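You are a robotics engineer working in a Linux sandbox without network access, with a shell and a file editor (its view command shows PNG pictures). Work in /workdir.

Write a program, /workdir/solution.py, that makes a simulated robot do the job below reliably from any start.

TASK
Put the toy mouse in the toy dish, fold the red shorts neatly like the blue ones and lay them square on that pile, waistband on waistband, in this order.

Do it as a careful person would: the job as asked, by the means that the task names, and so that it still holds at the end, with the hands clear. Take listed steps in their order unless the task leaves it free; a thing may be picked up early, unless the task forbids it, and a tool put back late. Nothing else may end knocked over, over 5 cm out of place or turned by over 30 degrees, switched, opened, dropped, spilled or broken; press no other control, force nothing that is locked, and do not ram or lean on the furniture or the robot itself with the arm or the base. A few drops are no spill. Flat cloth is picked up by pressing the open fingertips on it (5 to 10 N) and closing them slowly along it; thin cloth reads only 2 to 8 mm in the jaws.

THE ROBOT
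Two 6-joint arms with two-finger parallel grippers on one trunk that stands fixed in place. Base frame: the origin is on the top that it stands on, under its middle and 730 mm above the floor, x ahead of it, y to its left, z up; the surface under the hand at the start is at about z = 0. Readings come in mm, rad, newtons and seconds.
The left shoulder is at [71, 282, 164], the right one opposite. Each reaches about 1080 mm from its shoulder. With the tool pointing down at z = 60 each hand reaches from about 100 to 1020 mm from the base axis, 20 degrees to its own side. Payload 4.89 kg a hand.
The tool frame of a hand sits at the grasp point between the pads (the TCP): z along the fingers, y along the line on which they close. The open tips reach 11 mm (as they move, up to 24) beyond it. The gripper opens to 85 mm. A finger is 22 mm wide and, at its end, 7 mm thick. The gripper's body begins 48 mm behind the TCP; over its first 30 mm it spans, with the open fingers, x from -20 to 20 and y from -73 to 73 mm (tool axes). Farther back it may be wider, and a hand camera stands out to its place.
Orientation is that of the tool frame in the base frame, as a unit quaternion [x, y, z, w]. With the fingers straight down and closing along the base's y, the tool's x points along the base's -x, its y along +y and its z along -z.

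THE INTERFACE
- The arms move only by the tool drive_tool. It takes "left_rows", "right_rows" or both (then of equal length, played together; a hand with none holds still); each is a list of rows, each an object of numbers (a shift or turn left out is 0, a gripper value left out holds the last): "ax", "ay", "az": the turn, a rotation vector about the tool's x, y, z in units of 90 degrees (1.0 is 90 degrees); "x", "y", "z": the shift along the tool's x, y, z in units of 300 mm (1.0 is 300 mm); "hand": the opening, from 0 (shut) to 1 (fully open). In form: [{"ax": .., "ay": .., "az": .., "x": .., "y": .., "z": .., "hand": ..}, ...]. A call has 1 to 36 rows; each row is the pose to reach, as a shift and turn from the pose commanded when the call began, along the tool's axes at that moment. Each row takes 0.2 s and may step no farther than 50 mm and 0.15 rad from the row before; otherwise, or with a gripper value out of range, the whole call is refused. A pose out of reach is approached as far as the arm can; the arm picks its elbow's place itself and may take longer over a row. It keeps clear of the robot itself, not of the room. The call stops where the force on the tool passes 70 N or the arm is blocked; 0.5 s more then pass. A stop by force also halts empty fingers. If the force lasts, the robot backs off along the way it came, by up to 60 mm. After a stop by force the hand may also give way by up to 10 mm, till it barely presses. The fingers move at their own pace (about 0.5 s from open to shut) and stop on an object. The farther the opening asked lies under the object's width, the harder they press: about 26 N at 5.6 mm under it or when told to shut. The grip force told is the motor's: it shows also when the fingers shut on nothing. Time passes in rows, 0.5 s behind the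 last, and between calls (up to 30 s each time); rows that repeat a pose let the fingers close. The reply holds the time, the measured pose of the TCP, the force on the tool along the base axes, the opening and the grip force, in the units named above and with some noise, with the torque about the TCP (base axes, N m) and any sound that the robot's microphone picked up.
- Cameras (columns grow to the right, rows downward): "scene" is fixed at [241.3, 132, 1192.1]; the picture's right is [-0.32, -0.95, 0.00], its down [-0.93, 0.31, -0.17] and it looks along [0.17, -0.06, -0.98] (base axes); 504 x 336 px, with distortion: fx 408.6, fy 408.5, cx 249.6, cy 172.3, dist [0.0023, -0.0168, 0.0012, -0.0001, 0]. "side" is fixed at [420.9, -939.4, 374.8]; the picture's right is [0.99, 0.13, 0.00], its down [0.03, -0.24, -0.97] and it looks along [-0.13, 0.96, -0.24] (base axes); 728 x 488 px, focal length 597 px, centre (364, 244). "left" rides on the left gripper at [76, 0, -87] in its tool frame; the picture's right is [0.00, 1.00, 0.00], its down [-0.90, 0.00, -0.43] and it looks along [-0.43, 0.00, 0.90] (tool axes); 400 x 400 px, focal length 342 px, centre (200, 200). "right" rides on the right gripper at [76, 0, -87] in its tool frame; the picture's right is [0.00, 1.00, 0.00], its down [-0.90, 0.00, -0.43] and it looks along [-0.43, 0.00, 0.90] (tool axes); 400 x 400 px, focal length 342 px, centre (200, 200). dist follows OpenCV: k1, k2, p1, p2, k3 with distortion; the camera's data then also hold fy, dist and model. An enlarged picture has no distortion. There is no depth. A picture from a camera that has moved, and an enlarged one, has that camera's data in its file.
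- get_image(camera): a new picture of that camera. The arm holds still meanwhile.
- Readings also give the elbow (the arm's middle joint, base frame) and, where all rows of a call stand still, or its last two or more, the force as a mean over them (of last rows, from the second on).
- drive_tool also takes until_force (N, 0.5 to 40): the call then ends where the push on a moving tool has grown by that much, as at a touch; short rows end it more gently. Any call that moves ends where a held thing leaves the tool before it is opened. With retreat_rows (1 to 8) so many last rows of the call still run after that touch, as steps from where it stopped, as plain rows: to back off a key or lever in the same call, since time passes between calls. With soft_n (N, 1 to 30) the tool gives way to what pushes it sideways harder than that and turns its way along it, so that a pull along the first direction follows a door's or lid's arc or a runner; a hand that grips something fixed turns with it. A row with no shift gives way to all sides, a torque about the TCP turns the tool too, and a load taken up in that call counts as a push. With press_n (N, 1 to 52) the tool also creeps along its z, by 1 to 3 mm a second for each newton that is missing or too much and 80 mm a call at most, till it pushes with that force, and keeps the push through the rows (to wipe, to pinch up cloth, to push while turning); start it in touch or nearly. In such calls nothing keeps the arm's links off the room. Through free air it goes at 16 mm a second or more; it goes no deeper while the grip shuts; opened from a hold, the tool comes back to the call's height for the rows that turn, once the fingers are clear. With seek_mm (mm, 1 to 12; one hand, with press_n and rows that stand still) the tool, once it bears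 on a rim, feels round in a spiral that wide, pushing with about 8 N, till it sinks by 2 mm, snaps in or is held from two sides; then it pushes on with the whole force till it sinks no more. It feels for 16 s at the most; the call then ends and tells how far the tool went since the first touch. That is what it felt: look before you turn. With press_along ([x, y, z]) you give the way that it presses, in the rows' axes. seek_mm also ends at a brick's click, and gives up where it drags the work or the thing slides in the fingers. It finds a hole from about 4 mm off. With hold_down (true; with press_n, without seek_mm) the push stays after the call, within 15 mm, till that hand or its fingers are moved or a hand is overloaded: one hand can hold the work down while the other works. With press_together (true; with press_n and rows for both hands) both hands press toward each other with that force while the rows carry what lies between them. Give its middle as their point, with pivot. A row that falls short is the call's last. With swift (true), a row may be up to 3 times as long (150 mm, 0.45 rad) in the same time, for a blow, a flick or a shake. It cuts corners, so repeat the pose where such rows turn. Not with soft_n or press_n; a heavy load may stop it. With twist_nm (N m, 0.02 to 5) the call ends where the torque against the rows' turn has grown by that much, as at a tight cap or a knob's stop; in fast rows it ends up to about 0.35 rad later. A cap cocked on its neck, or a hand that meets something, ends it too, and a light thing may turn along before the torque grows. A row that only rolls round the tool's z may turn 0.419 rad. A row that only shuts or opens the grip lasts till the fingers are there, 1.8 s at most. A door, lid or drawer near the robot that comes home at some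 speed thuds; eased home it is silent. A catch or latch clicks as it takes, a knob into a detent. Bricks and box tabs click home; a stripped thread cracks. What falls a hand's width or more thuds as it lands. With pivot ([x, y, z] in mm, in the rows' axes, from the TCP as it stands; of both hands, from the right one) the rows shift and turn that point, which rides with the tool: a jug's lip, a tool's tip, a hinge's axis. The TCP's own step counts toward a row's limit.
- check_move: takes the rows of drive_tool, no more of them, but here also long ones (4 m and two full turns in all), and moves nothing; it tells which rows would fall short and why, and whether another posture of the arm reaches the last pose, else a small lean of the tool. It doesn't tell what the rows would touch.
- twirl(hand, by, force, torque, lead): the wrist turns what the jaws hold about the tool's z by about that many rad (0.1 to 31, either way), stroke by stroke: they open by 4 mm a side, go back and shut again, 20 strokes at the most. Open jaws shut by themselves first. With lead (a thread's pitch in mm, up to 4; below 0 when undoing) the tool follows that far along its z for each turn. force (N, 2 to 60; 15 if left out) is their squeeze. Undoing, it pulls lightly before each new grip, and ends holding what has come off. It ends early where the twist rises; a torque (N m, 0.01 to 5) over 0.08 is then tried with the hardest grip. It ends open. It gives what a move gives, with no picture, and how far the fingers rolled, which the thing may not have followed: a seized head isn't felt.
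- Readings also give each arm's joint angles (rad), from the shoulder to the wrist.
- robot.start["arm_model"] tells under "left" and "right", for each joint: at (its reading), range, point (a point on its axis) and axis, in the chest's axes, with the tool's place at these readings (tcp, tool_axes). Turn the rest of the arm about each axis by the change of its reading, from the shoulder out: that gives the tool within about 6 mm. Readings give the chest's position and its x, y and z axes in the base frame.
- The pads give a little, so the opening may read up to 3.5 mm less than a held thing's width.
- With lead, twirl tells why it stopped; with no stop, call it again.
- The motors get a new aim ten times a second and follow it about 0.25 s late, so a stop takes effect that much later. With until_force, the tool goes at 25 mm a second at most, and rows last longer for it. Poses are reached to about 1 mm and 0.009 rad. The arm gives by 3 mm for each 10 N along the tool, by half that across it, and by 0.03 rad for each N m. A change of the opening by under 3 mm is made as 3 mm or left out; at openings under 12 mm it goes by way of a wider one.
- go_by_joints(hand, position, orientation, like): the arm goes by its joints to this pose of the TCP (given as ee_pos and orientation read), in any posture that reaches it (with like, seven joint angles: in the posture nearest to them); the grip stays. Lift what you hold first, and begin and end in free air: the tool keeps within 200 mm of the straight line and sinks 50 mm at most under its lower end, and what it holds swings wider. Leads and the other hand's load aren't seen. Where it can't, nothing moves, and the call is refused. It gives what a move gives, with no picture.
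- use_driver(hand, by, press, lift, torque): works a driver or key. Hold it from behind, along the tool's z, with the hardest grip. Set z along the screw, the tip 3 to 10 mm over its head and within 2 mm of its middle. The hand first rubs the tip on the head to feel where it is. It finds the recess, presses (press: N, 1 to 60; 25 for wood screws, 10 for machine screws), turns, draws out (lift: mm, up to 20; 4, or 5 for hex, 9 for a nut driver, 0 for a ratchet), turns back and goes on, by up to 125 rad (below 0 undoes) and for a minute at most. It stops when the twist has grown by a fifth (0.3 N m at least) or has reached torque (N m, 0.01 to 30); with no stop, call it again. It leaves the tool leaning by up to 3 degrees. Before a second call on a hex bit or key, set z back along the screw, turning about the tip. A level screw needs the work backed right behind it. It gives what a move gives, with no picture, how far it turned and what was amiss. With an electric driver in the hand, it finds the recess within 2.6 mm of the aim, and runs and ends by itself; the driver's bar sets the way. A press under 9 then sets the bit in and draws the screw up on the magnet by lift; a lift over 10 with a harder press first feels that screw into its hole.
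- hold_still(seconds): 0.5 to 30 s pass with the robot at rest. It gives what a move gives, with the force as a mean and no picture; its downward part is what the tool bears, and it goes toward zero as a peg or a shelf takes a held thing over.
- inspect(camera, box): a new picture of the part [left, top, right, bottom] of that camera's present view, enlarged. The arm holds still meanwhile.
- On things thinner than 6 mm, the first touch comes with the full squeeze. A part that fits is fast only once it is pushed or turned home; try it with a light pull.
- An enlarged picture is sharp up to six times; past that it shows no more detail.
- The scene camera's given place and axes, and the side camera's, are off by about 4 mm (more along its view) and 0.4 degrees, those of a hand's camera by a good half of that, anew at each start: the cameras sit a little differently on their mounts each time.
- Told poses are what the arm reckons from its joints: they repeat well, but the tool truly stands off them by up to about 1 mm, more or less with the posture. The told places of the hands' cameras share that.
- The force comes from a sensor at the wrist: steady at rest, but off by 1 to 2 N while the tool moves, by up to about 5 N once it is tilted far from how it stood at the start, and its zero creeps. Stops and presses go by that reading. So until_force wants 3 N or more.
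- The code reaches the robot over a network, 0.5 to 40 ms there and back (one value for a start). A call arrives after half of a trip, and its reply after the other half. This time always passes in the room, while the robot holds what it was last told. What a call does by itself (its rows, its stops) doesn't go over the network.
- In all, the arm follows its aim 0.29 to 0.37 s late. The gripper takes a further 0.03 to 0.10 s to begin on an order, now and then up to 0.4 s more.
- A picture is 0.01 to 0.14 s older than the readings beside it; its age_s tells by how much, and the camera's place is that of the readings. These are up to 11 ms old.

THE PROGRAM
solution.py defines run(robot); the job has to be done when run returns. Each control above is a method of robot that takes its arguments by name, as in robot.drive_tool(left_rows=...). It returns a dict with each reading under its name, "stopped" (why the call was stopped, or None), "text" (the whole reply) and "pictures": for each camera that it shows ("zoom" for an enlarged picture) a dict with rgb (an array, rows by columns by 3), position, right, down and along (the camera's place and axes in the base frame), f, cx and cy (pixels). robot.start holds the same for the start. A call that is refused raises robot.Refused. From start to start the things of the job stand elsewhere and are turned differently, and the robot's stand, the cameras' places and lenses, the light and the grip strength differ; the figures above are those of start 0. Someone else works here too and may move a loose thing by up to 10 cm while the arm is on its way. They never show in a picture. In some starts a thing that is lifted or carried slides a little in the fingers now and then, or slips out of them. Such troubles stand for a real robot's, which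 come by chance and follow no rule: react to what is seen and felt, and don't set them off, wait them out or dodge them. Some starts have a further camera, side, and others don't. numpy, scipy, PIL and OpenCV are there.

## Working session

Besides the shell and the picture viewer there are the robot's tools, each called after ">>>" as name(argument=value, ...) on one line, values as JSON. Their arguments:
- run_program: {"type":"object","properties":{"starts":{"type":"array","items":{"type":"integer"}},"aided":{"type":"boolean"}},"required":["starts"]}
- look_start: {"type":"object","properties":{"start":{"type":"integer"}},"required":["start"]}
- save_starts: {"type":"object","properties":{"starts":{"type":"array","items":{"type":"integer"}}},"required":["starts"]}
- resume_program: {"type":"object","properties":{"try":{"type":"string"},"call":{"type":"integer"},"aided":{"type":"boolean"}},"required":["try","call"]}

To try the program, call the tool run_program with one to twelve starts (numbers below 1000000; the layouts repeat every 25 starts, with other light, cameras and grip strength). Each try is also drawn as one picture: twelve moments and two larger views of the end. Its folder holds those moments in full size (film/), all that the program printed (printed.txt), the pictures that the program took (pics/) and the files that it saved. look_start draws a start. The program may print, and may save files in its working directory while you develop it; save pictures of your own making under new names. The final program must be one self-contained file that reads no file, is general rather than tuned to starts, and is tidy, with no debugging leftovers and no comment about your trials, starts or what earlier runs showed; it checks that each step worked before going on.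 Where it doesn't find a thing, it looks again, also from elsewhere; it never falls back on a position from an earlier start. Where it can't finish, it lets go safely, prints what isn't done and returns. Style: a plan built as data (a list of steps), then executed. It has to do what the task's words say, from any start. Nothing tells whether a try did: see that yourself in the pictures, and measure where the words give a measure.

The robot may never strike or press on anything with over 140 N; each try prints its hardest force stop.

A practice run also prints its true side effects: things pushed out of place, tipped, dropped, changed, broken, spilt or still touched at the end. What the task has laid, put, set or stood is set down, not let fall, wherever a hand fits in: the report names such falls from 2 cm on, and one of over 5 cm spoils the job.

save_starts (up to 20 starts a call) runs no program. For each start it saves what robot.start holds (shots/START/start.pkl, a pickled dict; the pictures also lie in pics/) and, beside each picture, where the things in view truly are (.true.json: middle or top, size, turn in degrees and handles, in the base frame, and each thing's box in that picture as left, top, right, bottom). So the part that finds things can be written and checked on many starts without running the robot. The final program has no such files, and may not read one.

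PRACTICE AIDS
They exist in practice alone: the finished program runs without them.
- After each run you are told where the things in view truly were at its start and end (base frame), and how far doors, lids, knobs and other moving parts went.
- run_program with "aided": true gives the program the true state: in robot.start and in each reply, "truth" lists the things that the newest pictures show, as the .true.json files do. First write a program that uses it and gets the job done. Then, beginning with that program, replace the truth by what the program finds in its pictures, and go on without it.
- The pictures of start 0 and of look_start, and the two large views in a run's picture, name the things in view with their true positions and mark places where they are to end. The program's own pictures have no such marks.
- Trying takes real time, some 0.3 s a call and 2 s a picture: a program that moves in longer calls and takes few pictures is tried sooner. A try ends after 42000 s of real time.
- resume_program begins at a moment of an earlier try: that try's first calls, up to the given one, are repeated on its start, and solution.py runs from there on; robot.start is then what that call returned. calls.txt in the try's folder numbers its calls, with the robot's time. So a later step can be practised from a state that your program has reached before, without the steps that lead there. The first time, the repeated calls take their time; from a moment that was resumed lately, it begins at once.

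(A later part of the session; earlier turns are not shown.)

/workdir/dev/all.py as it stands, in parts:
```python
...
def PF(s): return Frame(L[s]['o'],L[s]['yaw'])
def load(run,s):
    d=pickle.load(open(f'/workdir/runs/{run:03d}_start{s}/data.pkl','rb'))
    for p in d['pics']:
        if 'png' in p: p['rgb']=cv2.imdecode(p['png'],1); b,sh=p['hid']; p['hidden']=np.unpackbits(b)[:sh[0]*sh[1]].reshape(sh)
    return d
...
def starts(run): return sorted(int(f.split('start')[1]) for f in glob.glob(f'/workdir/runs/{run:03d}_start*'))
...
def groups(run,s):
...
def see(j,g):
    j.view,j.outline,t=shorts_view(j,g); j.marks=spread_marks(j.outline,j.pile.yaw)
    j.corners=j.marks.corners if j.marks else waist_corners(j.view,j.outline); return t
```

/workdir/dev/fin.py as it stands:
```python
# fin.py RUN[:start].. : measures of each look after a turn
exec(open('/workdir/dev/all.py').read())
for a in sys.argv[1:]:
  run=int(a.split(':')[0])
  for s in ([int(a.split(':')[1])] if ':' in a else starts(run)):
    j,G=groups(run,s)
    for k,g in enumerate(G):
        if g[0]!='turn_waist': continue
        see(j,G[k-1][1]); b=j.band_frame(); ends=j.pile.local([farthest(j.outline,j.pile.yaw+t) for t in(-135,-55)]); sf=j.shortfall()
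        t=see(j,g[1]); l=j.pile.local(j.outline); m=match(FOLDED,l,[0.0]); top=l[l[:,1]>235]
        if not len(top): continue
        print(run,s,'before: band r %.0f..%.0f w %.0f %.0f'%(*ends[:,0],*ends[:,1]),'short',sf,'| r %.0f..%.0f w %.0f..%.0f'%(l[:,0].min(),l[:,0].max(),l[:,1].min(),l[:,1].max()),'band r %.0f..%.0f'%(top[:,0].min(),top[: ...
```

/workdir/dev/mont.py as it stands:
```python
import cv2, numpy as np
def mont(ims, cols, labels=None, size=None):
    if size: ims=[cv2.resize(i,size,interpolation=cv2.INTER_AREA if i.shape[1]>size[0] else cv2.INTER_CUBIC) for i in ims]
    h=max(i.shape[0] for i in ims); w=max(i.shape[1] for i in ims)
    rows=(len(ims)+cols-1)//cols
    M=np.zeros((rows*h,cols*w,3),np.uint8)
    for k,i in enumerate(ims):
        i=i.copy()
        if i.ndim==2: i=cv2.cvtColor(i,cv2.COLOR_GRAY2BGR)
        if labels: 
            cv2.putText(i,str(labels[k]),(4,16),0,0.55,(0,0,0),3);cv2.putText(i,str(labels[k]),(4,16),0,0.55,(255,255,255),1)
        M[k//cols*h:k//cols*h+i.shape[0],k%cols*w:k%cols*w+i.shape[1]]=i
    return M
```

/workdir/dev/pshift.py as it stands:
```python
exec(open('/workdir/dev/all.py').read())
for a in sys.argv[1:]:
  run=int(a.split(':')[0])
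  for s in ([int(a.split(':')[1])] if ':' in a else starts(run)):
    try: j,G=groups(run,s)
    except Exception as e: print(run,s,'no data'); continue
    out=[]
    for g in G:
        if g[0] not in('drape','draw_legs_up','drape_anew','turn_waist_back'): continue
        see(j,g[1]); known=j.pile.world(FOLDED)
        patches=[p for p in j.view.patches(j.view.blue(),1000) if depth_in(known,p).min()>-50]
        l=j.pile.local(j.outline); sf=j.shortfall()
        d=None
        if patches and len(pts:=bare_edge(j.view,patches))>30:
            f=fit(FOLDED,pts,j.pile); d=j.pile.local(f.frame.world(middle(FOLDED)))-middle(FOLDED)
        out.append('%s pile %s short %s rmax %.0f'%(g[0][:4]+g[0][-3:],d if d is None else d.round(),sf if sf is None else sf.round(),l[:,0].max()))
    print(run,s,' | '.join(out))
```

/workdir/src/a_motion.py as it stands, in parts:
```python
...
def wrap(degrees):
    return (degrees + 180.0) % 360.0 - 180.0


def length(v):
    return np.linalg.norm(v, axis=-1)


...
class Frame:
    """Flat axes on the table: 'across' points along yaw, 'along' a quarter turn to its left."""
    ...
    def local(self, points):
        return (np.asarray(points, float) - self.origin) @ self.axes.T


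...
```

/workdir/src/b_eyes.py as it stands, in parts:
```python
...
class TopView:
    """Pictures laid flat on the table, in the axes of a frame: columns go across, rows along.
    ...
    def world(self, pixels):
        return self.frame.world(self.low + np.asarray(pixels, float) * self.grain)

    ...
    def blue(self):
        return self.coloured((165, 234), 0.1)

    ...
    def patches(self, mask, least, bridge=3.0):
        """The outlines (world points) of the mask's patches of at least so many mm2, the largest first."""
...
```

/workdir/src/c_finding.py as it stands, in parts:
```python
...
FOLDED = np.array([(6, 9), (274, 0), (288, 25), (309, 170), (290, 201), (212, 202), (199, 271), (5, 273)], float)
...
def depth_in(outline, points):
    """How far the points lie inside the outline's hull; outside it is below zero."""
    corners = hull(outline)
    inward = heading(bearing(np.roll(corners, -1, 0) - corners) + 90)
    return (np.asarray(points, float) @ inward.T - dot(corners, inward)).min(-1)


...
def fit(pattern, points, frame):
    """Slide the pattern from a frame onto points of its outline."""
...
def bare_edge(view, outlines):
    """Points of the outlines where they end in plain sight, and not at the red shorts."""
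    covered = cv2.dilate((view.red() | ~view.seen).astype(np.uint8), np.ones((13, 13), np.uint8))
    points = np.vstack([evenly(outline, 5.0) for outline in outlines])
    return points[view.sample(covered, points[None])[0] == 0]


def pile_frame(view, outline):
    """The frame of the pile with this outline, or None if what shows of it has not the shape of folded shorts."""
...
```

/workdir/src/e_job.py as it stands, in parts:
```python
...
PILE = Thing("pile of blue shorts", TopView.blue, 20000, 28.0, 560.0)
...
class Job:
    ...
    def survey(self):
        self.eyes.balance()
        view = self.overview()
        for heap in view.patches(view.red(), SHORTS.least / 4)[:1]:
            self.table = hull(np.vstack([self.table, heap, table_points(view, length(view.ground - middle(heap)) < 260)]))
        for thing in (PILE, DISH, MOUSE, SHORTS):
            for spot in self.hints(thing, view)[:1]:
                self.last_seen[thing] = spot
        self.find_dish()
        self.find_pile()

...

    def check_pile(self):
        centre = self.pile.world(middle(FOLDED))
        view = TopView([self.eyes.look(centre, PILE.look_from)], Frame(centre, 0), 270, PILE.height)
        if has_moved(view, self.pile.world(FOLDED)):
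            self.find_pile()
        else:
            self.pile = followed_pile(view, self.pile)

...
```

>>> run_program(starts=[246,171,271,296,206,207,209,210,214,215,217,220], aided=true)

```text
start 246: the program ran to its end; ended at 345 s after 192 calls; force stops 0; side effects: none; picture: runs/070_start246/film.png
truly, at the start (base frame, mm): toy mouse middle [503.0, 955.0, 45.0], turned 127.0 degrees; toy dish top [512.0, 166.0, 4.0], turned 119.0 degrees; red shorts middle [368.0, 549.0, 34.0], its own corners (two of the hem, then the upper outer ends) [[414.0, 542.0, 1.0], [395.0, 670.0, 1.0], [292.0, 661.0, 5.0], [276.0, 512.0, 2.0]], the middle of its top edge [342.0, 623.0, 1.0], 18% lying open; toy dish middle [512.0, 166.0, 15.0], turned 119.0 degrees; folded blue shorts middle [462.0, 954.0, 24.0], turned 3.0 degrees; folded blue shorts middle [475.0, 936.0, 8.0], turned 0.0 degrees
truly, at the end (base frame, mm): toy mouse middle [511.0, 163.0, 17.0], turned -60.0 degrees; toy dish top [512.0, 166.0, 4.0], turned 119.0 degrees; red shorts middle [439.0, 939.0, 42.0], its own corners (two of the hem, then the upper outer ends) [[584.0, 1005.0, 34.0], [599.0, 1003.0, 41.0], [470.0, 1095.0, 22.0], [455.0, 1063.0, 56.0]], the middle of its top edge [297.0, 1070.0, 45.0], 29% lying open; label feeder middle [384.0, -510.0, 40.0], turned 90.0 degrees; treat box middle [552.0, -555.0, 18.0], turned 93.0 degrees; toy fish middle [553.0, -465.0, 13.0], turned 175.0 degrees; catnip tin middle [655.0, -555.0, 20.0], turned 90.0 degrees
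move_m uncove (l3.2) spread (l4.1 r3.6) close_ (l2.4) drape (l4.1 r8.0) (r5.6) draw_lup (l4.8) turn_w (l9.9)
L21 r -4..308 w 2..285 t345
real 3727 s

start 171: the program ran to its end; ended at 476 s after 282 calls; force stops 0; side effects: none; picture: runs/070_start171/film.png
truly, at the start (base frame, mm): toy mouse middle [503.0, 955.0, 45.0], turned 127.0 degrees; toy dish top [512.0, 166.0, 4.0], turned 119.0 degrees; red shorts middle [368.0, 549.0, 34.0], its own corners (two of the hem, then the upper outer ends) [[414.0, 542.0, 1.0], [395.0, 670.0, 1.0], [292.0, 661.0, 5.0], [276.0, 512.0, 2.0]], the middle of its top edge [342.0, 623.0, 1.0], 18% lying open; toy dish middle [512.0, 166.0, 15.0], turned 119.0 degrees; folded blue shorts middle [462.0, 954.0, 24.0], turned 3.0 degrees; folded blue shorts middle [475.0, 936.0, 8.0], turned 0.0 degrees
truly, at the end (base frame, mm): toy mouse middle [514.0, 167.0, 17.0], turned -60.0 degrees; toy dish top [515.0, 170.0, 4.0], turned 120.0 degrees; red shorts middle [445.0, 945.0, 42.0], its own corners (two of the hem, then the upper outer ends) [[578.0, 1019.0, 34.0], [591.0, 1018.0, 49.0], [492.0, 1104.0, 45.0], [481.0, 1067.0, 55.0]], the middle of its top edge [311.0, 1089.0, 46.0], 30% lying open; label feeder middle [384.0, -510.0, 40.0], turned 90.0 degrees; treat box middle [552.0, -555.0, 18.0], turned 93.0 degrees; toy fish middle [553.0, -465.0, 13.0], turned 175.0 degrees; catnip tin middle [655.0, -555.0, 20.0], turned 90.0 degrees
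Could not spread the shorts by their waistband: the left hand has no hold of the shorts.
move_m uncove (l3.7) spread (l2.5 r2.8) spread (l0.0 r4.7) (l0.3) (l0.0) spread (l0.0 r5.3) (l4.7) close_ (l2.8) drape (l4.0 r7.8) (r5.9) draw_lup (l4.3) turn_w (l8.7)
L21 r 7..308 w 0..286 t475
real 4679 s

start 271: the program ran to its end; ended at 331 s after 183 calls; force stops 0; side effects: none; picture: runs/070_start271/film.png
truly, at the start (base frame, mm): toy mouse middle [503.0, 955.0, 45.0], turned 127.0 degrees; toy dish top [512.0, 166.0, 4.0], turned 119.0 degrees; red shorts middle [368.0, 549.0, 34.0], its own corners (two of the hem, then the upper outer ends) [[414.0, 542.0, 1.0], [395.0, 670.0, 1.0], [292.0, 661.0, 5.0], [276.0, 512.0, 2.0]], the middle of its top edge [342.0, 623.0, 1.0], 18% lying open; toy dish middle [512.0, 166.0, 15.0], turned 119.0 degrees
truly, at the end (base frame, mm): toy mouse middle [505.0, 165.0, 17.0], turned -61.0 degrees; toy dish top [512.0, 166.0, 4.0], turned 119.0 degrees; red shorts middle [445.0, 935.0, 42.0], its own corners (two of the hem, then the upper outer ends) [[592.0, 1007.0, 34.0], [597.0, 1008.0, 42.0], [482.0, 1085.0, 33.0], [448.0, 1054.0, 46.0]], the middle of its top edge [302.0, 1058.0, 43.0], 30% lying open; label feeder middle [384.0, -510.0, 40.0], turned 90.0 degrees; treat box middle [552.0, -555.0, 18.0], turned 93.0 degrees; toy fish middle [553.0, -465.0, 13.0], turned 175.0 degrees; catnip tin middle [655.0, -555.0, 20.0], turned 90.0 degrees
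move_m uncove (l3.5) spread (l4.1 r3.2) close_ (r2.3) drape (l5.5 r5.2) draw_lup (l4.9) turn_w (l8.1)
L21 r -10..303 w -2..277 t330
real 3548 s

start 296: the program ran to its end; ended at 371 s after 209 calls; force stops 0; side effects: none; picture: runs/070_start296/film.png
truly, at the start (base frame, mm): toy mouse middle [503.0, 955.0, 45.0], turned 127.0 degrees; toy dish top [512.0, 166.0, 4.0], turned 119.0 degrees; red shorts middle [368.0, 549.0, 34.0], its own corners (two of the hem, then the upper outer ends) [[414.0, 542.0, 1.0], [395.0, 670.0, 1.0], [292.0, 661.0, 5.0], [276.0, 512.0, 2.0]], the middle of its top edge [342.0, 623.0, 1.0], 18% lying open; toy dish middle [512.0, 166.0, 15.0], turned 119.0 degrees; folded blue shorts middle [462.0, 954.0, 24.0], turned 3.0 degrees; folded blue shorts middle [475.0, 936.0, 8.0], turned 0.0 degrees
truly, at the end (base frame, mm): toy mouse middle [511.0, 169.0, 17.0], turned -61.0 degrees; toy dish top [512.0, 166.0, 4.0], turned 119.0 degrees; red shorts middle [440.0, 945.0, 43.0], its own corners (two of the hem, then the upper outer ends) [[588.0, 1020.0, 37.0], [561.0, 1014.0, 38.0], [473.0, 1095.0, 37.0], [447.0, 1061.0, 51.0]], the middle of its top edge [300.0, 1072.0, 42.0], 29% lying open; label feeder middle [384.0, -510.0, 40.0], turned 90.0 degrees; treat box middle [552.0, -555.0, 18.0], turned 93.0 degrees; toy fish middle [553.0, -465.0, 13.0], turned 175.0 degrees; catnip tin middle [655.0, -555.0, 20.0], turned 90.0 degrees
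move_m uncove (l3.2) spread (l4.5 r2.9) spread (l6.4 r4.5) close_ (l2.6) drape (l3.5 r6.7) draw_lup (l4.5) turn_w (l6.7)
L21 r -2..304 w 11..290 t371
real 3738 s

start 206: the program ran to its end; ended at 259 s after 155 calls; force stops 0; side effects: none; picture: runs/070_start206/film.png
truly, at the start (base frame, mm): toy mouse middle [761.0, 269.0, 45.0], turned 74.0 degrees; toy dish top [299.0, -300.0, 4.0], turned 53.0 degrees; red shorts middle [366.0, 142.0, 34.0], its own corners (two of the hem, then the upper outer ends) [[390.0, 102.0, 1.0], [476.0, 200.0, 1.0], [403.0, 273.0, 5.0], [279.0, 189.0, 2.0]], the middle of its top edge [405.0, 210.0, 1.0], 18% lying open; folded blue shorts middle [736.0, 301.0, 24.0], turned -50.0 degrees; folded blue shorts middle [725.0, 283.0, 8.0], turned -53.0 degrees; toy dish middle [299.0, -300.0, 15.0], turned 53.0 degrees
truly, at the end (base frame, mm): toy mouse middle [303.0, -304.0, 17.0], turned -142.0 degrees; toy dish top [299.0, -300.0, 4.0], turned 53.0 degrees; red shorts middle [719.0, 303.0, 42.0], its own corners (two of the hem, then the upper outer ends) [[872.0, 241.0, 34.0], [874.0, 221.0, 48.0], [857.0, 363.0, 33.0], [814.0, 345.0, 50.0]], the middle of its top edge [739.0, 490.0, 44.0], 30% lying open
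move_m uncove (l2.7) spread (l4.8 r3.7) close_ (l3.1) drape (l4.1 r6.5) turn_w (l5.4 r8.5) [5.4 8.2] [5.4 7.5]
L6 r 0..308 w 4..280 t259
real 3059 s

start 207: the program ran to its end; ended at 286 s after 173 calls; force stops 0; side effects: none; picture: runs/070_start207/film.png
truly, at the start (base frame, mm): toy mouse middle [779.0, 300.0, 45.0], turned 83.0 degrees; toy dish top [285.0, -175.0, 4.0], turned 74.0 degrees; red shorts middle [364.0, 177.0, 34.0], its own corners (two of the hem, then the upper outer ends) [[382.0, 134.0, 1.0], [481.0, 219.0, 1.0], [419.0, 302.0, 5.0], [284.0, 235.0, 2.0]], the middle of its top edge [412.0, 239.0, 1.0], 18% lying open; toy dish middle [285.0, -175.0, 15.0], turned 74.0 degrees; folded blue shorts middle [748.0, 327.0, 24.0], turned -41.0 degrees
truly, at the end (base frame, mm): toy mouse middle [284.0, -170.0, 17.0], turned -106.0 degrees; toy dish top [285.0, -175.0, 4.0], turned 74.0 degrees; red shorts middle [726.0, 324.0, 42.0], its own corners (two of the hem, then the upper outer ends) [[890.0, 288.0, 34.0], [887.0, 272.0, 40.0], [860.0, 397.0, 34.0], [820.0, 382.0, 49.0]], the middle of its top edge [727.0, 510.0, 43.0], 29% lying open
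move_m uncove (l4.4) spread (l4.1 r3.7) close_ (l2.4) drape (l4.1 r8.2) (r6.5) turn_w (l5.1 r6.5) [5.1 6.1] [4.8 6.1]
L7 r 7..309 w -4..271 t286
real 3402 s

start 209: the program ran to its end; ended at 288 s after 171 calls; force stops 0; side effects: none; picture: runs/070_start209/film.png
truly, at the start (base frame, mm): toy mouse middle [423.0, 424.0, 45.0], turned 136.0 degrees; toy dish top [600.0, -395.0, 4.0], turned 109.0 degrees; red shorts middle [337.0, 25.0, 34.0], its own corners (two of the hem, then the upper outer ends) [[382.0, 12.0, 1.0], [379.0, 142.0, 1.0], [275.0, 146.0, 5.0], [242.0, 0.0, 2.0]], the middle of its top edge [320.0, 101.0, 1.0], 18% lying open; folded blue shorts middle [383.0, 417.0, 24.0], turned 12.0 degrees; folded blue shorts middle [392.0, 403.0, 8.0], turned 9.0 degrees; toy dish middle [600.0, -395.0, 15.0], turned 109.0 degrees
truly, at the end (base frame, mm): toy mouse middle [601.0, -392.0, 17.0], turned 108.0 degrees; toy dish top [600.0, -395.0, 4.0], turned 109.0 degrees; red shorts middle [366.0, 400.0, 42.0], its own corners (two of the hem, then the upper outer ends) [[493.0, 514.0, 34.0], [498.0, 499.0, 43.0], [380.0, 544.0, 35.0], [387.0, 500.0, 51.0]], the middle of its top edge [243.0, 513.0, 47.0], 29% lying open; folded blue shorts middle [383.0, 417.0, 24.0], turned 12.0 degrees; folded blue shorts middle [392.0, 403.0, 8.0], turned 9.0 degrees
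move_m uncove (l3.5) spread (l5.2 r3.5) close_ (l2.9) drape (l4.1 r8.7) (r7.5) (r6.7) turn_w (l6.4 r7.2) [4.3 7.2] [4.3 6.7]
L9 r -5..300 w 2..274 t287
real 3521 s

start 210: the program ran to its end; ended at 271 s after 160 calls; force stops 0; side effects: none; picture: runs/070_start210/film.png
truly, at the start (base frame, mm): toy mouse middle [556.0, 373.0, 45.0], turned 116.0 degrees; toy dish top [636.0, -444.0, 4.0], turned 83.0 degrees; red shorts middle [360.0, 6.0, 34.0], its own corners (two of the hem, then the upper outer ends) [[406.0, -4.0, 1.0], [396.0, 126.0, 1.0], [292.0, 124.0, 5.0], [267.0, -24.0, 2.0]], the middle of its top edge [340.0, 82.0, 1.0], 18% lying open; folded blue shorts middle [516.0, 379.0, 24.0], turned -8.0 degrees; toy dish middle [636.0, -444.0, 15.0], turned 83.0 degrees; folded blue shorts middle [518.0, 361.0, 8.0], turned -10.0 degrees
truly, at the end (base frame, mm): toy mouse middle [635.0, -444.0, 17.0], turned -97.0 degrees; toy dish top [636.0, -444.0, 4.0], turned 83.0 degrees; red shorts middle [504.0, 357.0, 42.0], its own corners (two of the hem, then the upper outer ends) [[670.0, 434.0, 36.0], [664.0, 410.0, 51.0], [554.0, 497.0, 43.0], [549.0, 446.0, 55.0]], the middle of its top edge [389.0, 489.0, 48.0], 29% lying open; folded blue shorts middle [516.0, 379.0, 24.0], turned -8.0 degrees
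move_m uncove (l3.7) spread (l3.1 r4.1) close_ (l2.7) drape (l5.1 r6.5) turn_w (l4.4 r8.8) [4.4 7.5] [4.4 5.4]
L10 r 6..323 w 0..265 t271
real 3038 s

start 214: the program ran to its end; ended at 249 s after 147 calls; force stops 0; side effects: none; picture: runs/070_start214/film.png
truly, at the start (base frame, mm): toy mouse middle [694.0, 326.0, 45.0], turned 69.0 degrees; toy dish top [276.0, -254.0, 4.0], turned 19.0 degrees; red shorts middle [323.0, 151.0, 34.0], its own corners (two of the hem, then the upper outer ends) [[355.0, 117.0, 1.0], [419.0, 231.0, 1.0], [331.0, 287.0, 5.0], [228.0, 178.0, 2.0]], the middle of its top edge [347.0, 225.0, 1.0], 18% lying open; folded blue shorts middle [671.0, 360.0, 24.0], turned -54.0 degrees; folded blue shorts middle [660.0, 346.0, 8.0], turned -57.0 degrees
truly, at the end (base frame, mm): toy mouse middle [273.0, -256.0, 17.0], turned -161.0 degrees; toy dish top [276.0, -254.0, 4.0], turned 19.0 degrees; red shorts middle [648.0, 361.0, 43.0], its own corners (two of the hem, then the upper outer ends) [[800.0, 308.0, 47.0], [799.0, 271.0, 47.0], [787.0, 393.0, 34.0], [744.0, 387.0, 54.0]], the middle of its top edge [688.0, 537.0, 52.0], 29% lying open
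Could not turn the waist over onto the legs: a move ended short (stopped in row 3 (left hand): the held thing left the tool; the commanded pose is now the measured one).
move_m uncove (l3.5) spread (l4.9 r3.5) close_ (r2.8) drape (l3.8 r6.6) turn_w (l5.6 r7.3) [5.2 6.6] [5.2 6.3]
L14 r 2..307 w 4..275 t248
real 2639 s

start 215: the program ran to its end; ended at 302 s after 184 calls; force stops 0; side effects: none; picture: runs/070_start215/film.png
truly, at the start (base frame, mm): toy mouse middle [671.0, 369.0, 45.0], turned 82.0 degrees; toy dish top [270.0, -237.0, 4.0], turned 22.0 degrees; red shorts middle [315.0, 138.0, 34.0], its own corners (two of the hem, then the upper outer ends) [[343.0, 101.0, 1.0], [418.0, 207.0, 1.0], [337.0, 272.0, 5.0], [224.0, 174.0, 2.0]], the middle of its top edge [347.0, 209.0, 1.0], 18% lying open; folded blue shorts middle [641.0, 397.0, 24.0], turned -42.0 degrees; folded blue shorts middle [638.0, 375.0, 8.0], turned -44.0 degrees; toy dish middle [270.0, -237.0, 15.0], turned 22.0 degrees
truly, at the end (base frame, mm): toy mouse middle [268.0, -235.0, 17.0], turned -142.0 degrees; toy dish top [270.0, -237.0, 4.0], turned 22.0 degrees; red shorts middle [601.0, 385.0, 42.0], its own corners (two of the hem, then the upper outer ends) [[780.0, 355.0, 44.0], [760.0, 354.0, 56.0], [709.0, 449.0, 34.0], [720.0, 431.0, 59.0]], the middle of its top edge [605.0, 550.0, 45.0], 29% lying open
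move_m uncove (l4.0) spread (l4.8 r3.2) close_ (l2.8) drape (l5.2 r3.6) (r6.0) drape_ (l4.0 r4.8) turn_w (l4.8 r7.6) [4.8 7.2] [4.8 7.2]
L15 r 6..312 w -13..256 t302
real 3529 s

start 217: the program ran to its end; ended at 300 s after 175 calls; force stops 0; side effects: none; picture: runs/070_start217/film.png
truly, at the start (base frame, mm): toy mouse middle [747.0, 449.0, 45.0], turned 85.0 degrees; toy dish top [235.0, -236.0, 4.0], turned 53.0 degrees; red shorts middle [422.0, 197.0, 34.0], its own corners (two of the hem, then the upper outer ends) [[455.0, 164.0, 1.0], [518.0, 277.0, 1.0], [430.0, 333.0, 5.0], [328.0, 224.0, 2.0]], the middle of its top edge [446.0, 272.0, 1.0], 18% lying open; folded blue shorts middle [716.0, 475.0, 24.0], turned -38.0 degrees; folded blue shorts middle [712.0, 455.0, 8.0], turned -41.0 degrees
truly, at the end (base frame, mm): toy mouse middle [232.0, -240.0, 17.0], turned -129.0 degrees; toy dish top [235.0, -236.0, 4.0], turned 53.0 degrees; red shorts middle [694.0, 463.0, 42.0], its own corners (two of the hem, then the upper outer ends) [[857.0, 432.0, 34.0], [866.0, 412.0, 35.0], [822.0, 536.0, 34.0], [787.0, 536.0, 50.0]], the middle of its top edge [669.0, 650.0, 41.0], 30% lying open
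move_m uncove (l3.3) spread (l4.8 r4.8) close_ (l3.3) drape (l3.7 r3.3) (r4.8) (r6.7) turn_w (l5.5 r7.0) [5.5 7.0] [5.5 4.4]
L17 r 7..325 w 0..270 t299
real 3625 s

start 220: the program ran to its end; ended at 295 s after 171 calls; force stops 0; side effects: none; picture: runs/070_start220/film.png
truly, at the start (base frame, mm): toy mouse middle [717.0, 453.0, 45.0], turned 76.0 degrees; toy dish top [296.0, -122.0, 4.0], turned 25.0 degrees; red shorts middle [371.0, 241.0, 34.0], its own corners (two of the hem, then the upper outer ends) [[391.0, 199.0, 1.0], [487.0, 288.0, 1.0], [420.0, 368.0, 5.0], [289.0, 295.0, 2.0]], the middle of its top edge [417.0, 304.0, 1.0], 18% lying open; folded blue shorts middle [690.0, 484.0, 24.0], turned -48.0 degrees; folded blue shorts middle [682.0, 463.0, 8.0], turned -50.0 degrees; toy dish middle [296.0, -122.0, 15.0], turned 25.0 degrees
truly, at the end (base frame, mm): toy mouse middle [292.0, -121.0, 17.0], turned 26.0 degrees; toy dish top [296.0, -122.0, 4.0], turned 25.0 degrees; red shorts middle [665.0, 484.0, 43.0], its own corners (two of the hem, then the upper outer ends) [[824.0, 459.0, 46.0], [825.0, 405.0, 43.0], [795.0, 547.0, 34.0], [758.0, 515.0, 54.0]], the middle of its top edge [689.0, 653.0, 46.0], 30% lying open
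move_m uncove (l2.4) spread (l4.8 r4.1) close_ (l2.8) drape (l4.1 r7.6) (r6.9) turn_w (l4.8 r7.6) [4.8 7.6] [4.8 7.6]
L20 r 6..318 w -1..270 t295
real 3480 s
```

```bash
cd /workdir; PX=330 python3 dev/last.py 4 70; python3 dev/fin.py 70; python3 dev/pshift.py 70:215; python3 - <<'E'
exec(open('/workdir/dev/all.py').read())
for run in (63,64,70):
  for s in starts(run):
    d=load(run,s); P=PF(s%25); F=Frame(*d['pile']); t=[p['truth'] for p in d['pics'] if p['truth']][-1]
    c=P.local(np.array(t['corners'])[:,:2]); 
    print(run,s,'pile err',(P.local(F.world((158,139)))-(158,139)).round(),'%.1f'%wrap(F.yaw-P.yaw),'box',c.min(0).round(),c.max(0).round(),'neck',P.local(t['neck'][:2]).round(),'top',t['top_z'])
E
```

```text
70 171 before: band r 10..193 w -254 -257 short [ 1.9 -5.2] | r 7..308 w -0..287 band r 11..206 in 12 crease 0.00 top 68
70 206 before: band r 15..193 w -250 -258 short [-5.6 -1. ] | r -1..309 w 5..281 band r -0..198 in 14 crease 0.00 top 64
70 207 before: band r 4..185 w -252 -259 short [-1.   2.7] | r 7..309 w -5..271 band r 9..198 in 10 crease 0.00 top 66
70 209 before: band r 9..179 w -248 -252 short [ 3.2 -4.5] | r -5..301 w 2..275 band r 11..195 in 15 crease 0.00 top 66
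70 210 before: band r 17..180 w -243 -266 short [-10.5  -9.8] | r 7..324 w -0..265 band r 7..193 in 21 crease 0.01 top 65
70 214 before: band r 10..198 w -240 -251 short [ -1.9 -11.8] | r 2..307 w 4..275 band r 9..197 in 11 crease 0.00 top 68
70 215 before: band r 9..198 w -268 -260 short [ 5.5 10.5] | r 7..312 w -13..257 band r 12..205 in 17 crease 0.01 top 69
70 217 before: band r 16..195 w -245 -252 short [-15.1   2.4] | r 7..326 w -1..271 band r 8..205 in 12 crease 0.00 top 62
70 220 before: band r 4..183 w -246 -264 short [-5.9 -4.6] | r 6..318 w -2..270 band r 8..193 in 21 crease 0.05 top 65
70 246 before: band r 20..194 w -249 -250 short [ 2.  -3.2] | r -4..308 w 2..285 band r -4..195 in 18 crease 0.00 top 72
70 271 before: band r 21..199 w -246 -254 short [2.  0.3] | r -10..303 w -3..277 band r -10..192 in 14 crease 0.00 top 65
70 296 before: band r 37..206 w -253 -236 short [  1.1 -10. ] | r -2..305 w 11..290 band r -2..196 in 14 crease 0.00 top 67
70 215 drapape pile [ 7. 12.] short None rmax 327 | drapnew pile [1. 1.] short [ 6. 10.] rmax 304
63 72 pile err [-2. -8.] 0.2 box [-1. 10.] [300. 263.] neck [ 24. 259.] top 65.0
63 130 pile err [ 0. -3.] -0.2 box [13.  7.] [305. 256.] neck [ 16. 256.] top 66.0
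63 146 pile err [-3. -3.] -0.2 box [-1. 11.] [316. 253.] neck [ -1. 253.] top 74.0
63 171 pile err [ 3. -9.] -0.2 box [   8. -157.] [290. 166.] neck [ 152. -147.] top 108.0
63 208 pile err [-1. -4.] -0.5 box [13.  0.] [312. 263.] neck [ 27. 259.] top 71.0
63 211 pile err [-6. -8.] -0.2 box [11.  6.] [302. 252.] neck [ 21. 249.] top 66.0
63 216 pile err [125. -23.] -8.2 box [  55. -249.] [379. 193.] neck [  54. -246.] top 66.0
63 223 pile err [ 1. -4.] -0.3 box [11.  4.] [300. 263.] neck [ 20. 260.] top 65.0
63 224 pile err [-3. -4.] -0.3 box [ 2. -1.] [290. 266.] neck [ 35. 261.] top 66.0
63 253 pile err [ 1. -3.] 0.1 box [11.  9.] [316. 267.] neck [ 25. 266.] top 68.0
63 268 pile err [-4. -2.] -0.1 box [-1.  6.] [297. 264.] neck [ 19. 258.] top 67.0
63 279 pile err [ 0. -2.] 0.3 box [ 6. 14.] [290. 266.] neck [ 21. 261.] top 62.0
64 200 pile err [  3. -10.] 0.7 box [13.  7.] [303. 253.] neck [ 21. 250.] top 65.0
64 201 pile err [-6. -2.] -0.4 box [ 3. -3.] [307. 251.] neck [ 18. 245.] top 64.0
64 202 pile err [ 0. -5.] 0.4 box [ 9. -2.] [308. 264.] neck [ 25. 259.] top 67.0
64 212 pile err [ 0. -6.] 0.3 box [ 9. 14.] [316. 262.] neck [  4. 234.] top 70.0
64 213 pile err [ 1. -5.] -0.3 box [1. 4.] [309. 249.] neck [  9. 249.] top 67.0
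64 216 pile err [ 2. -3.] -0.2 box [15.  7.] [305. 265.] neck [ 23. 260.] top 66.0
64 219 pile err [-3. -2.] 0.6 box [ 8. 10.] [322. 260.] neck [ 28. 258.] top 65.0
64 221 pile err [-5. -8.] -0.3 box [ -35. -269.] [300. 179.] neck [ -35. -232.] top 61.0
64 227 pile err [-2.  2.] -0.0 box [13.  6.] [313. 276.] neck [ 30. 271.] top 65.0
64 241 pile err [ 5. -2.] 0.5 box [ 5. 11.] [324. 259.] neck [ 26. 256.] top 63.0
64 246 pile err [-3. -4.] -0.1 box [  13. -222.] [353.  26.] neck [ 222. -218.] top 83.0
64 266 pile err [ 1. -2.] -0.1 box [ 9. 10.] [305. 261.] neck [ 20. 259.] top 70.0
70 171 pile err [-2.  0.] -0.3 box [11. 14.] [293. 283.] neck [ 15. 282.] top 68.0
70 206 pile err [ 3. -3.] 0.1 box [7. 9.] [306. 265.] neck [ 16. 263.] top 64.0
70 207 pile err [-1. -0.] 0.1 box [14.  5.] [305. 265.] neck [ 23. 263.] top 66.0
70 209 pile err [-0. -3.] -0.2 box [1. 7.] [301. 272.] neck [ 42. 262.] top 66.0
70 210 pile err [  0. -13.] 0.7 box [8. 2.] [303. 235.] neck [ 17. 230.] top 65.0
70 214 pile err [ 6. -8.] -0.3 box [11. -1.] [309. 259.] neck [ 28. 254.] top 68.0
70 215 pile err [-3. -8.] 0.3 box [ 5. -8.] [290. 245.] neck [ 29. 229.] top 69.0
70 217 pile err [ 0. -9.] -0.5 box [12. -5.] [325. 245.] neck [ 16. 245.] top 62.0
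70 220 pile err [ 0. -5.] -0.1 box [9. 5.] [315. 258.] neck [ 32. 251.] top 65.0
70 246 pile err [-3. -4.] -0.2 box [-4.  6.] [307. 264.] neck [ -0. 263.] top 72.0
70 271 pile err [ 1. -2.] -0.3 box [6. 8.] [308. 254.] neck [  4. 251.] top 65.0
70 296 pile err [-2. -3.] -0.6 box [ 1. 13.] [301. 268.] neck [  3. 265.] top 67.0
```

View /workdir/v/a.png

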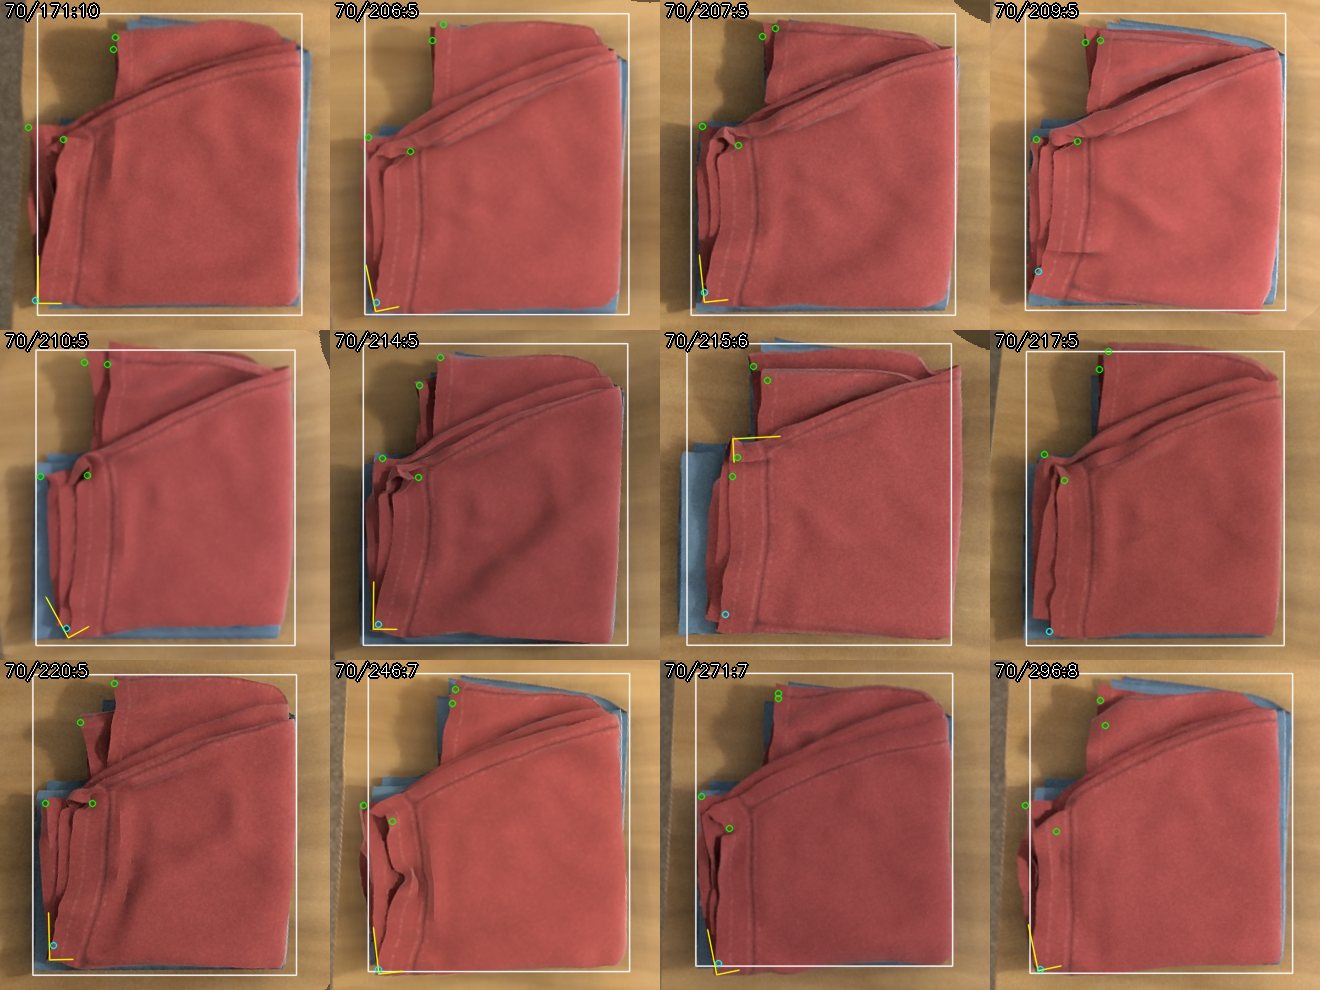

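```bash
cd /workdir && cat > dev/perr.py <<'E'
exec(open('/workdir/dev/all.py').read())
R={'first':[],'check':[],'halved':[]}
def pfit(v,F):
    known=F.world(FOLDED); patches=[p for p in v.patches(v.blue(),1000) if depth_in(known,p).min()>-50]
    if patches and len(pts:=bare_edge(v,patches))>55: return fit(FOLDED,pts,F)
for run in (57,63,64,70):
  for s in starts(run):
    if (run,s) in((63,216),(57,130),(57,139),(57,146),(64,246)): continue
    d=load(run,s); P=PF(s%25); err=lambda F:np.r_[P.local(F.world((158,139)))-(158,139),wrap(F.yaw-P.yaw)]
    p=[p for p in d['pics'] if 'find_pile' in p['by'] and 'survey' in p['by']][-1]
    v=TopView([p],Frame(P.world((150,130)),0),420,PILE.height); F=pile_frame(v,v.patches(v.blue(),20000)[0]); R['first'].append(err(F))
    p=[p for p in d['pics'] if 'check_pile' in p['by']][0]
    f=pfit(TopView([p],Frame(P.world((150,130)),0),270,PILE.height),F); R['check'].append(err(f.frame) if f else np.full(3,np.nan))
    j,G=groups(run,s); j.pile=F; k=[k for k,g in enumerate(G) if g[0] in('drape',)][0]; see(j,G[k][1]); f2=pfit(j.view,F); R['halved'].append(err(f2.frame) if f2 else np.full(3,np.nan))
    if run==70: print(s,*[R[k][-1] for k in R])
for k in R: a=np.array(R[k]); print(k,np.nanmean(a,0),np.nanstd(a,0),np.nanmin(a,0),np.nanmax(a,0))
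a=np.array(R['check'])-R['first']; print('check-first',np.nanmean(a,0),np.nanstd(a,0),np.nanmax(np.abs(a),0))
a=np.array(R['halved'])-R['first']; print('halved-first',np.nanmean(a,0),np.nanstd(a,0),np.sort(length(a[:,:2]))[-12:])
E
python3 dev/perr.py; sed -n 1,30p dev/lay2.py | cut -c1-220
```

```text
171 [-2.1  0.4 -0.2] [ 1.5 -3.4 -0.1] [ 1.1 -0.3 -0.3]
206 [ 2.7 -2.6  0.1] [ 1.5 -0.5  0.1] [-1.3 -6.   0.4]
207 [-1.4 -0.4  0.1] [-2.1  0.9  0.3] [-0.9 -4.1  0.5]
209 [-0.5 -2.7 -0.2] [-1.5 -1.  -0.1] [ 0.9 -7.6  0. ]
210 [0.2 0.1 0.6] [-5.1 -5.4  0.5] [  0.5 -12.9   0.6]
214 [ 5.8 -8.3 -0.3] [ 5.6 -6.8 -0.2] [ 4.4 -4.5 -0.1]
215 [-3.7 -4.7  0.3] [2.1 3.4 0.4] [4.6 2.5 0.7]
217 [ 0.4 -9.  -0.4] [ 3.2 -7.3 -0.4] [ 5.1 -9.2 -0. ]
220 [ 0.1 -5.3 -0.1] [ 0.6 -3.7  0. ] [ 1.5 -7.5  0. ]
246 [-2.8 -4.1 -0.3] [-2.6 -3.3 -0.1] [  1.6 -11.3  -0.7]
271 [ 0.6 -2.5 -0.2] [-4.6 -3.6 -0.1] [-2.7 -9.6 -1.5]
296 [-1.9 -3.2 -0.5] [-2.  -1.3 -0.4] [ 2.6 -6.8 -0.8]
first [-0.3 -3.4 -0.1] [2.4 2.4 0.3] [-5.5 -9.  -0.7] [5.8 1.2 0.6]
check [-0.7 -2.6 -0. ] [2.6 2.5 0.3] [-6.5 -7.7 -0.8] [5.6 3.4 0.6]
halved [ 0.9 -6.4  0.1] [2.8 5.1 0.5] [ -6.1 -25.4  -1.5] [6.1 4.3 0.8]
check-first [-0.4  0.8  0.1] [3.2 2.8 0.1] [8.3 9.7 0.6]
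halved-first [ 1.2 -3.   0.2] [3.9 6.  0.4] [ 8.   8.4  8.6  8.7  8.7  9.2 11.  12.  13.1 14.  17.  22.2]
import sys;sys.path.insert(0,'/workdir/dev')
from lay import *; from geo import *
from motion import heading,bearing,wrap,BASE
import cv2
L=layouts()
ref=L[4]['own'][:,:2]
for s,l in L.items():
    l['o']=l['c']-158.5*l['r']-139*l['w']
    a=ref-ref.mean(0); b=l['own'][:,:2]-l['own'][:,:2].mean(0)
    ang=np.arctan2((a[:,0]*b[:,1]-a[:,1]*b[:,0]).sum(),(a*b).sum()); R=np.array([[np.cos(ang),-np.sin(ang)],[np.sin(ang),np.cos(ang)]])
    l['hang']=np.degrees(ang); l['res']=np.abs(a@R.T-b).max()
    l['H']=lambda p,R=R,m=l['own'][:,:2].mean(0): (np.array(p,float)-ref.mean(0))@R.T+m
    l['P']=lambda r,w,l=l: l['o']+r*l['r']+w*l['w']
    l['f']=lambda p,l=l: np.array([(p[:2]-l['o'])@l['r'],(p[:2]-l['o'])@l['w']])
if __name__=='__main__':
    ims=[]
    from mont import mont
    for s,l in L.items():
        f=lambda p:l['f'](p).astype(int).tolist()
        print(s,'heap turn %.0f res %.1f'%(wrap(l['hang']-l['yaw']+2),l['res']),'corner',f(l['H']((247,-77))),'flap',f(l['H']((219,12))),'dish',f(l['dish']),int(wrap(l['dyaw']-l['yaw'])))
        p=loadpic(f'/workdir/shots/{s}/pics/000_scene.png')
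        Rr,W=np.meshgrid(np.arange(700,-550,-4.),np.arange(500,-1000,-4.),indexing='ij')
        X=l['o']+Rr[...,None]*l['r']+W[...,None]*l['w']
        uv=project(p,np.dstack([X,0*W])).astype(np.float32)
        im=cv2.remap(p['rgb'],uv[...,0],uv[...,1],cv2.INTER_LINEAR)[...,::-1].copy()
        for r in (0,475): cv2.line(im,(0,int((700-r)/4)),(375,int((700-r)/4)),(255,255,255),1)
        for b,c in ((BASE['left'],(0,255,0)),(BASE['right'],(0,0,255)),(np.zeros(3),(255,0,0))):
            q=l['f'](b); cv2.circle(im,(int((500-q[1])/4),int((700-q[0])/4)),18,c,2)
        ims.append(im)
    cv2.imwrite('/workdir/v/a.png',mont(ims,5,[str(s) for s in L]))
```

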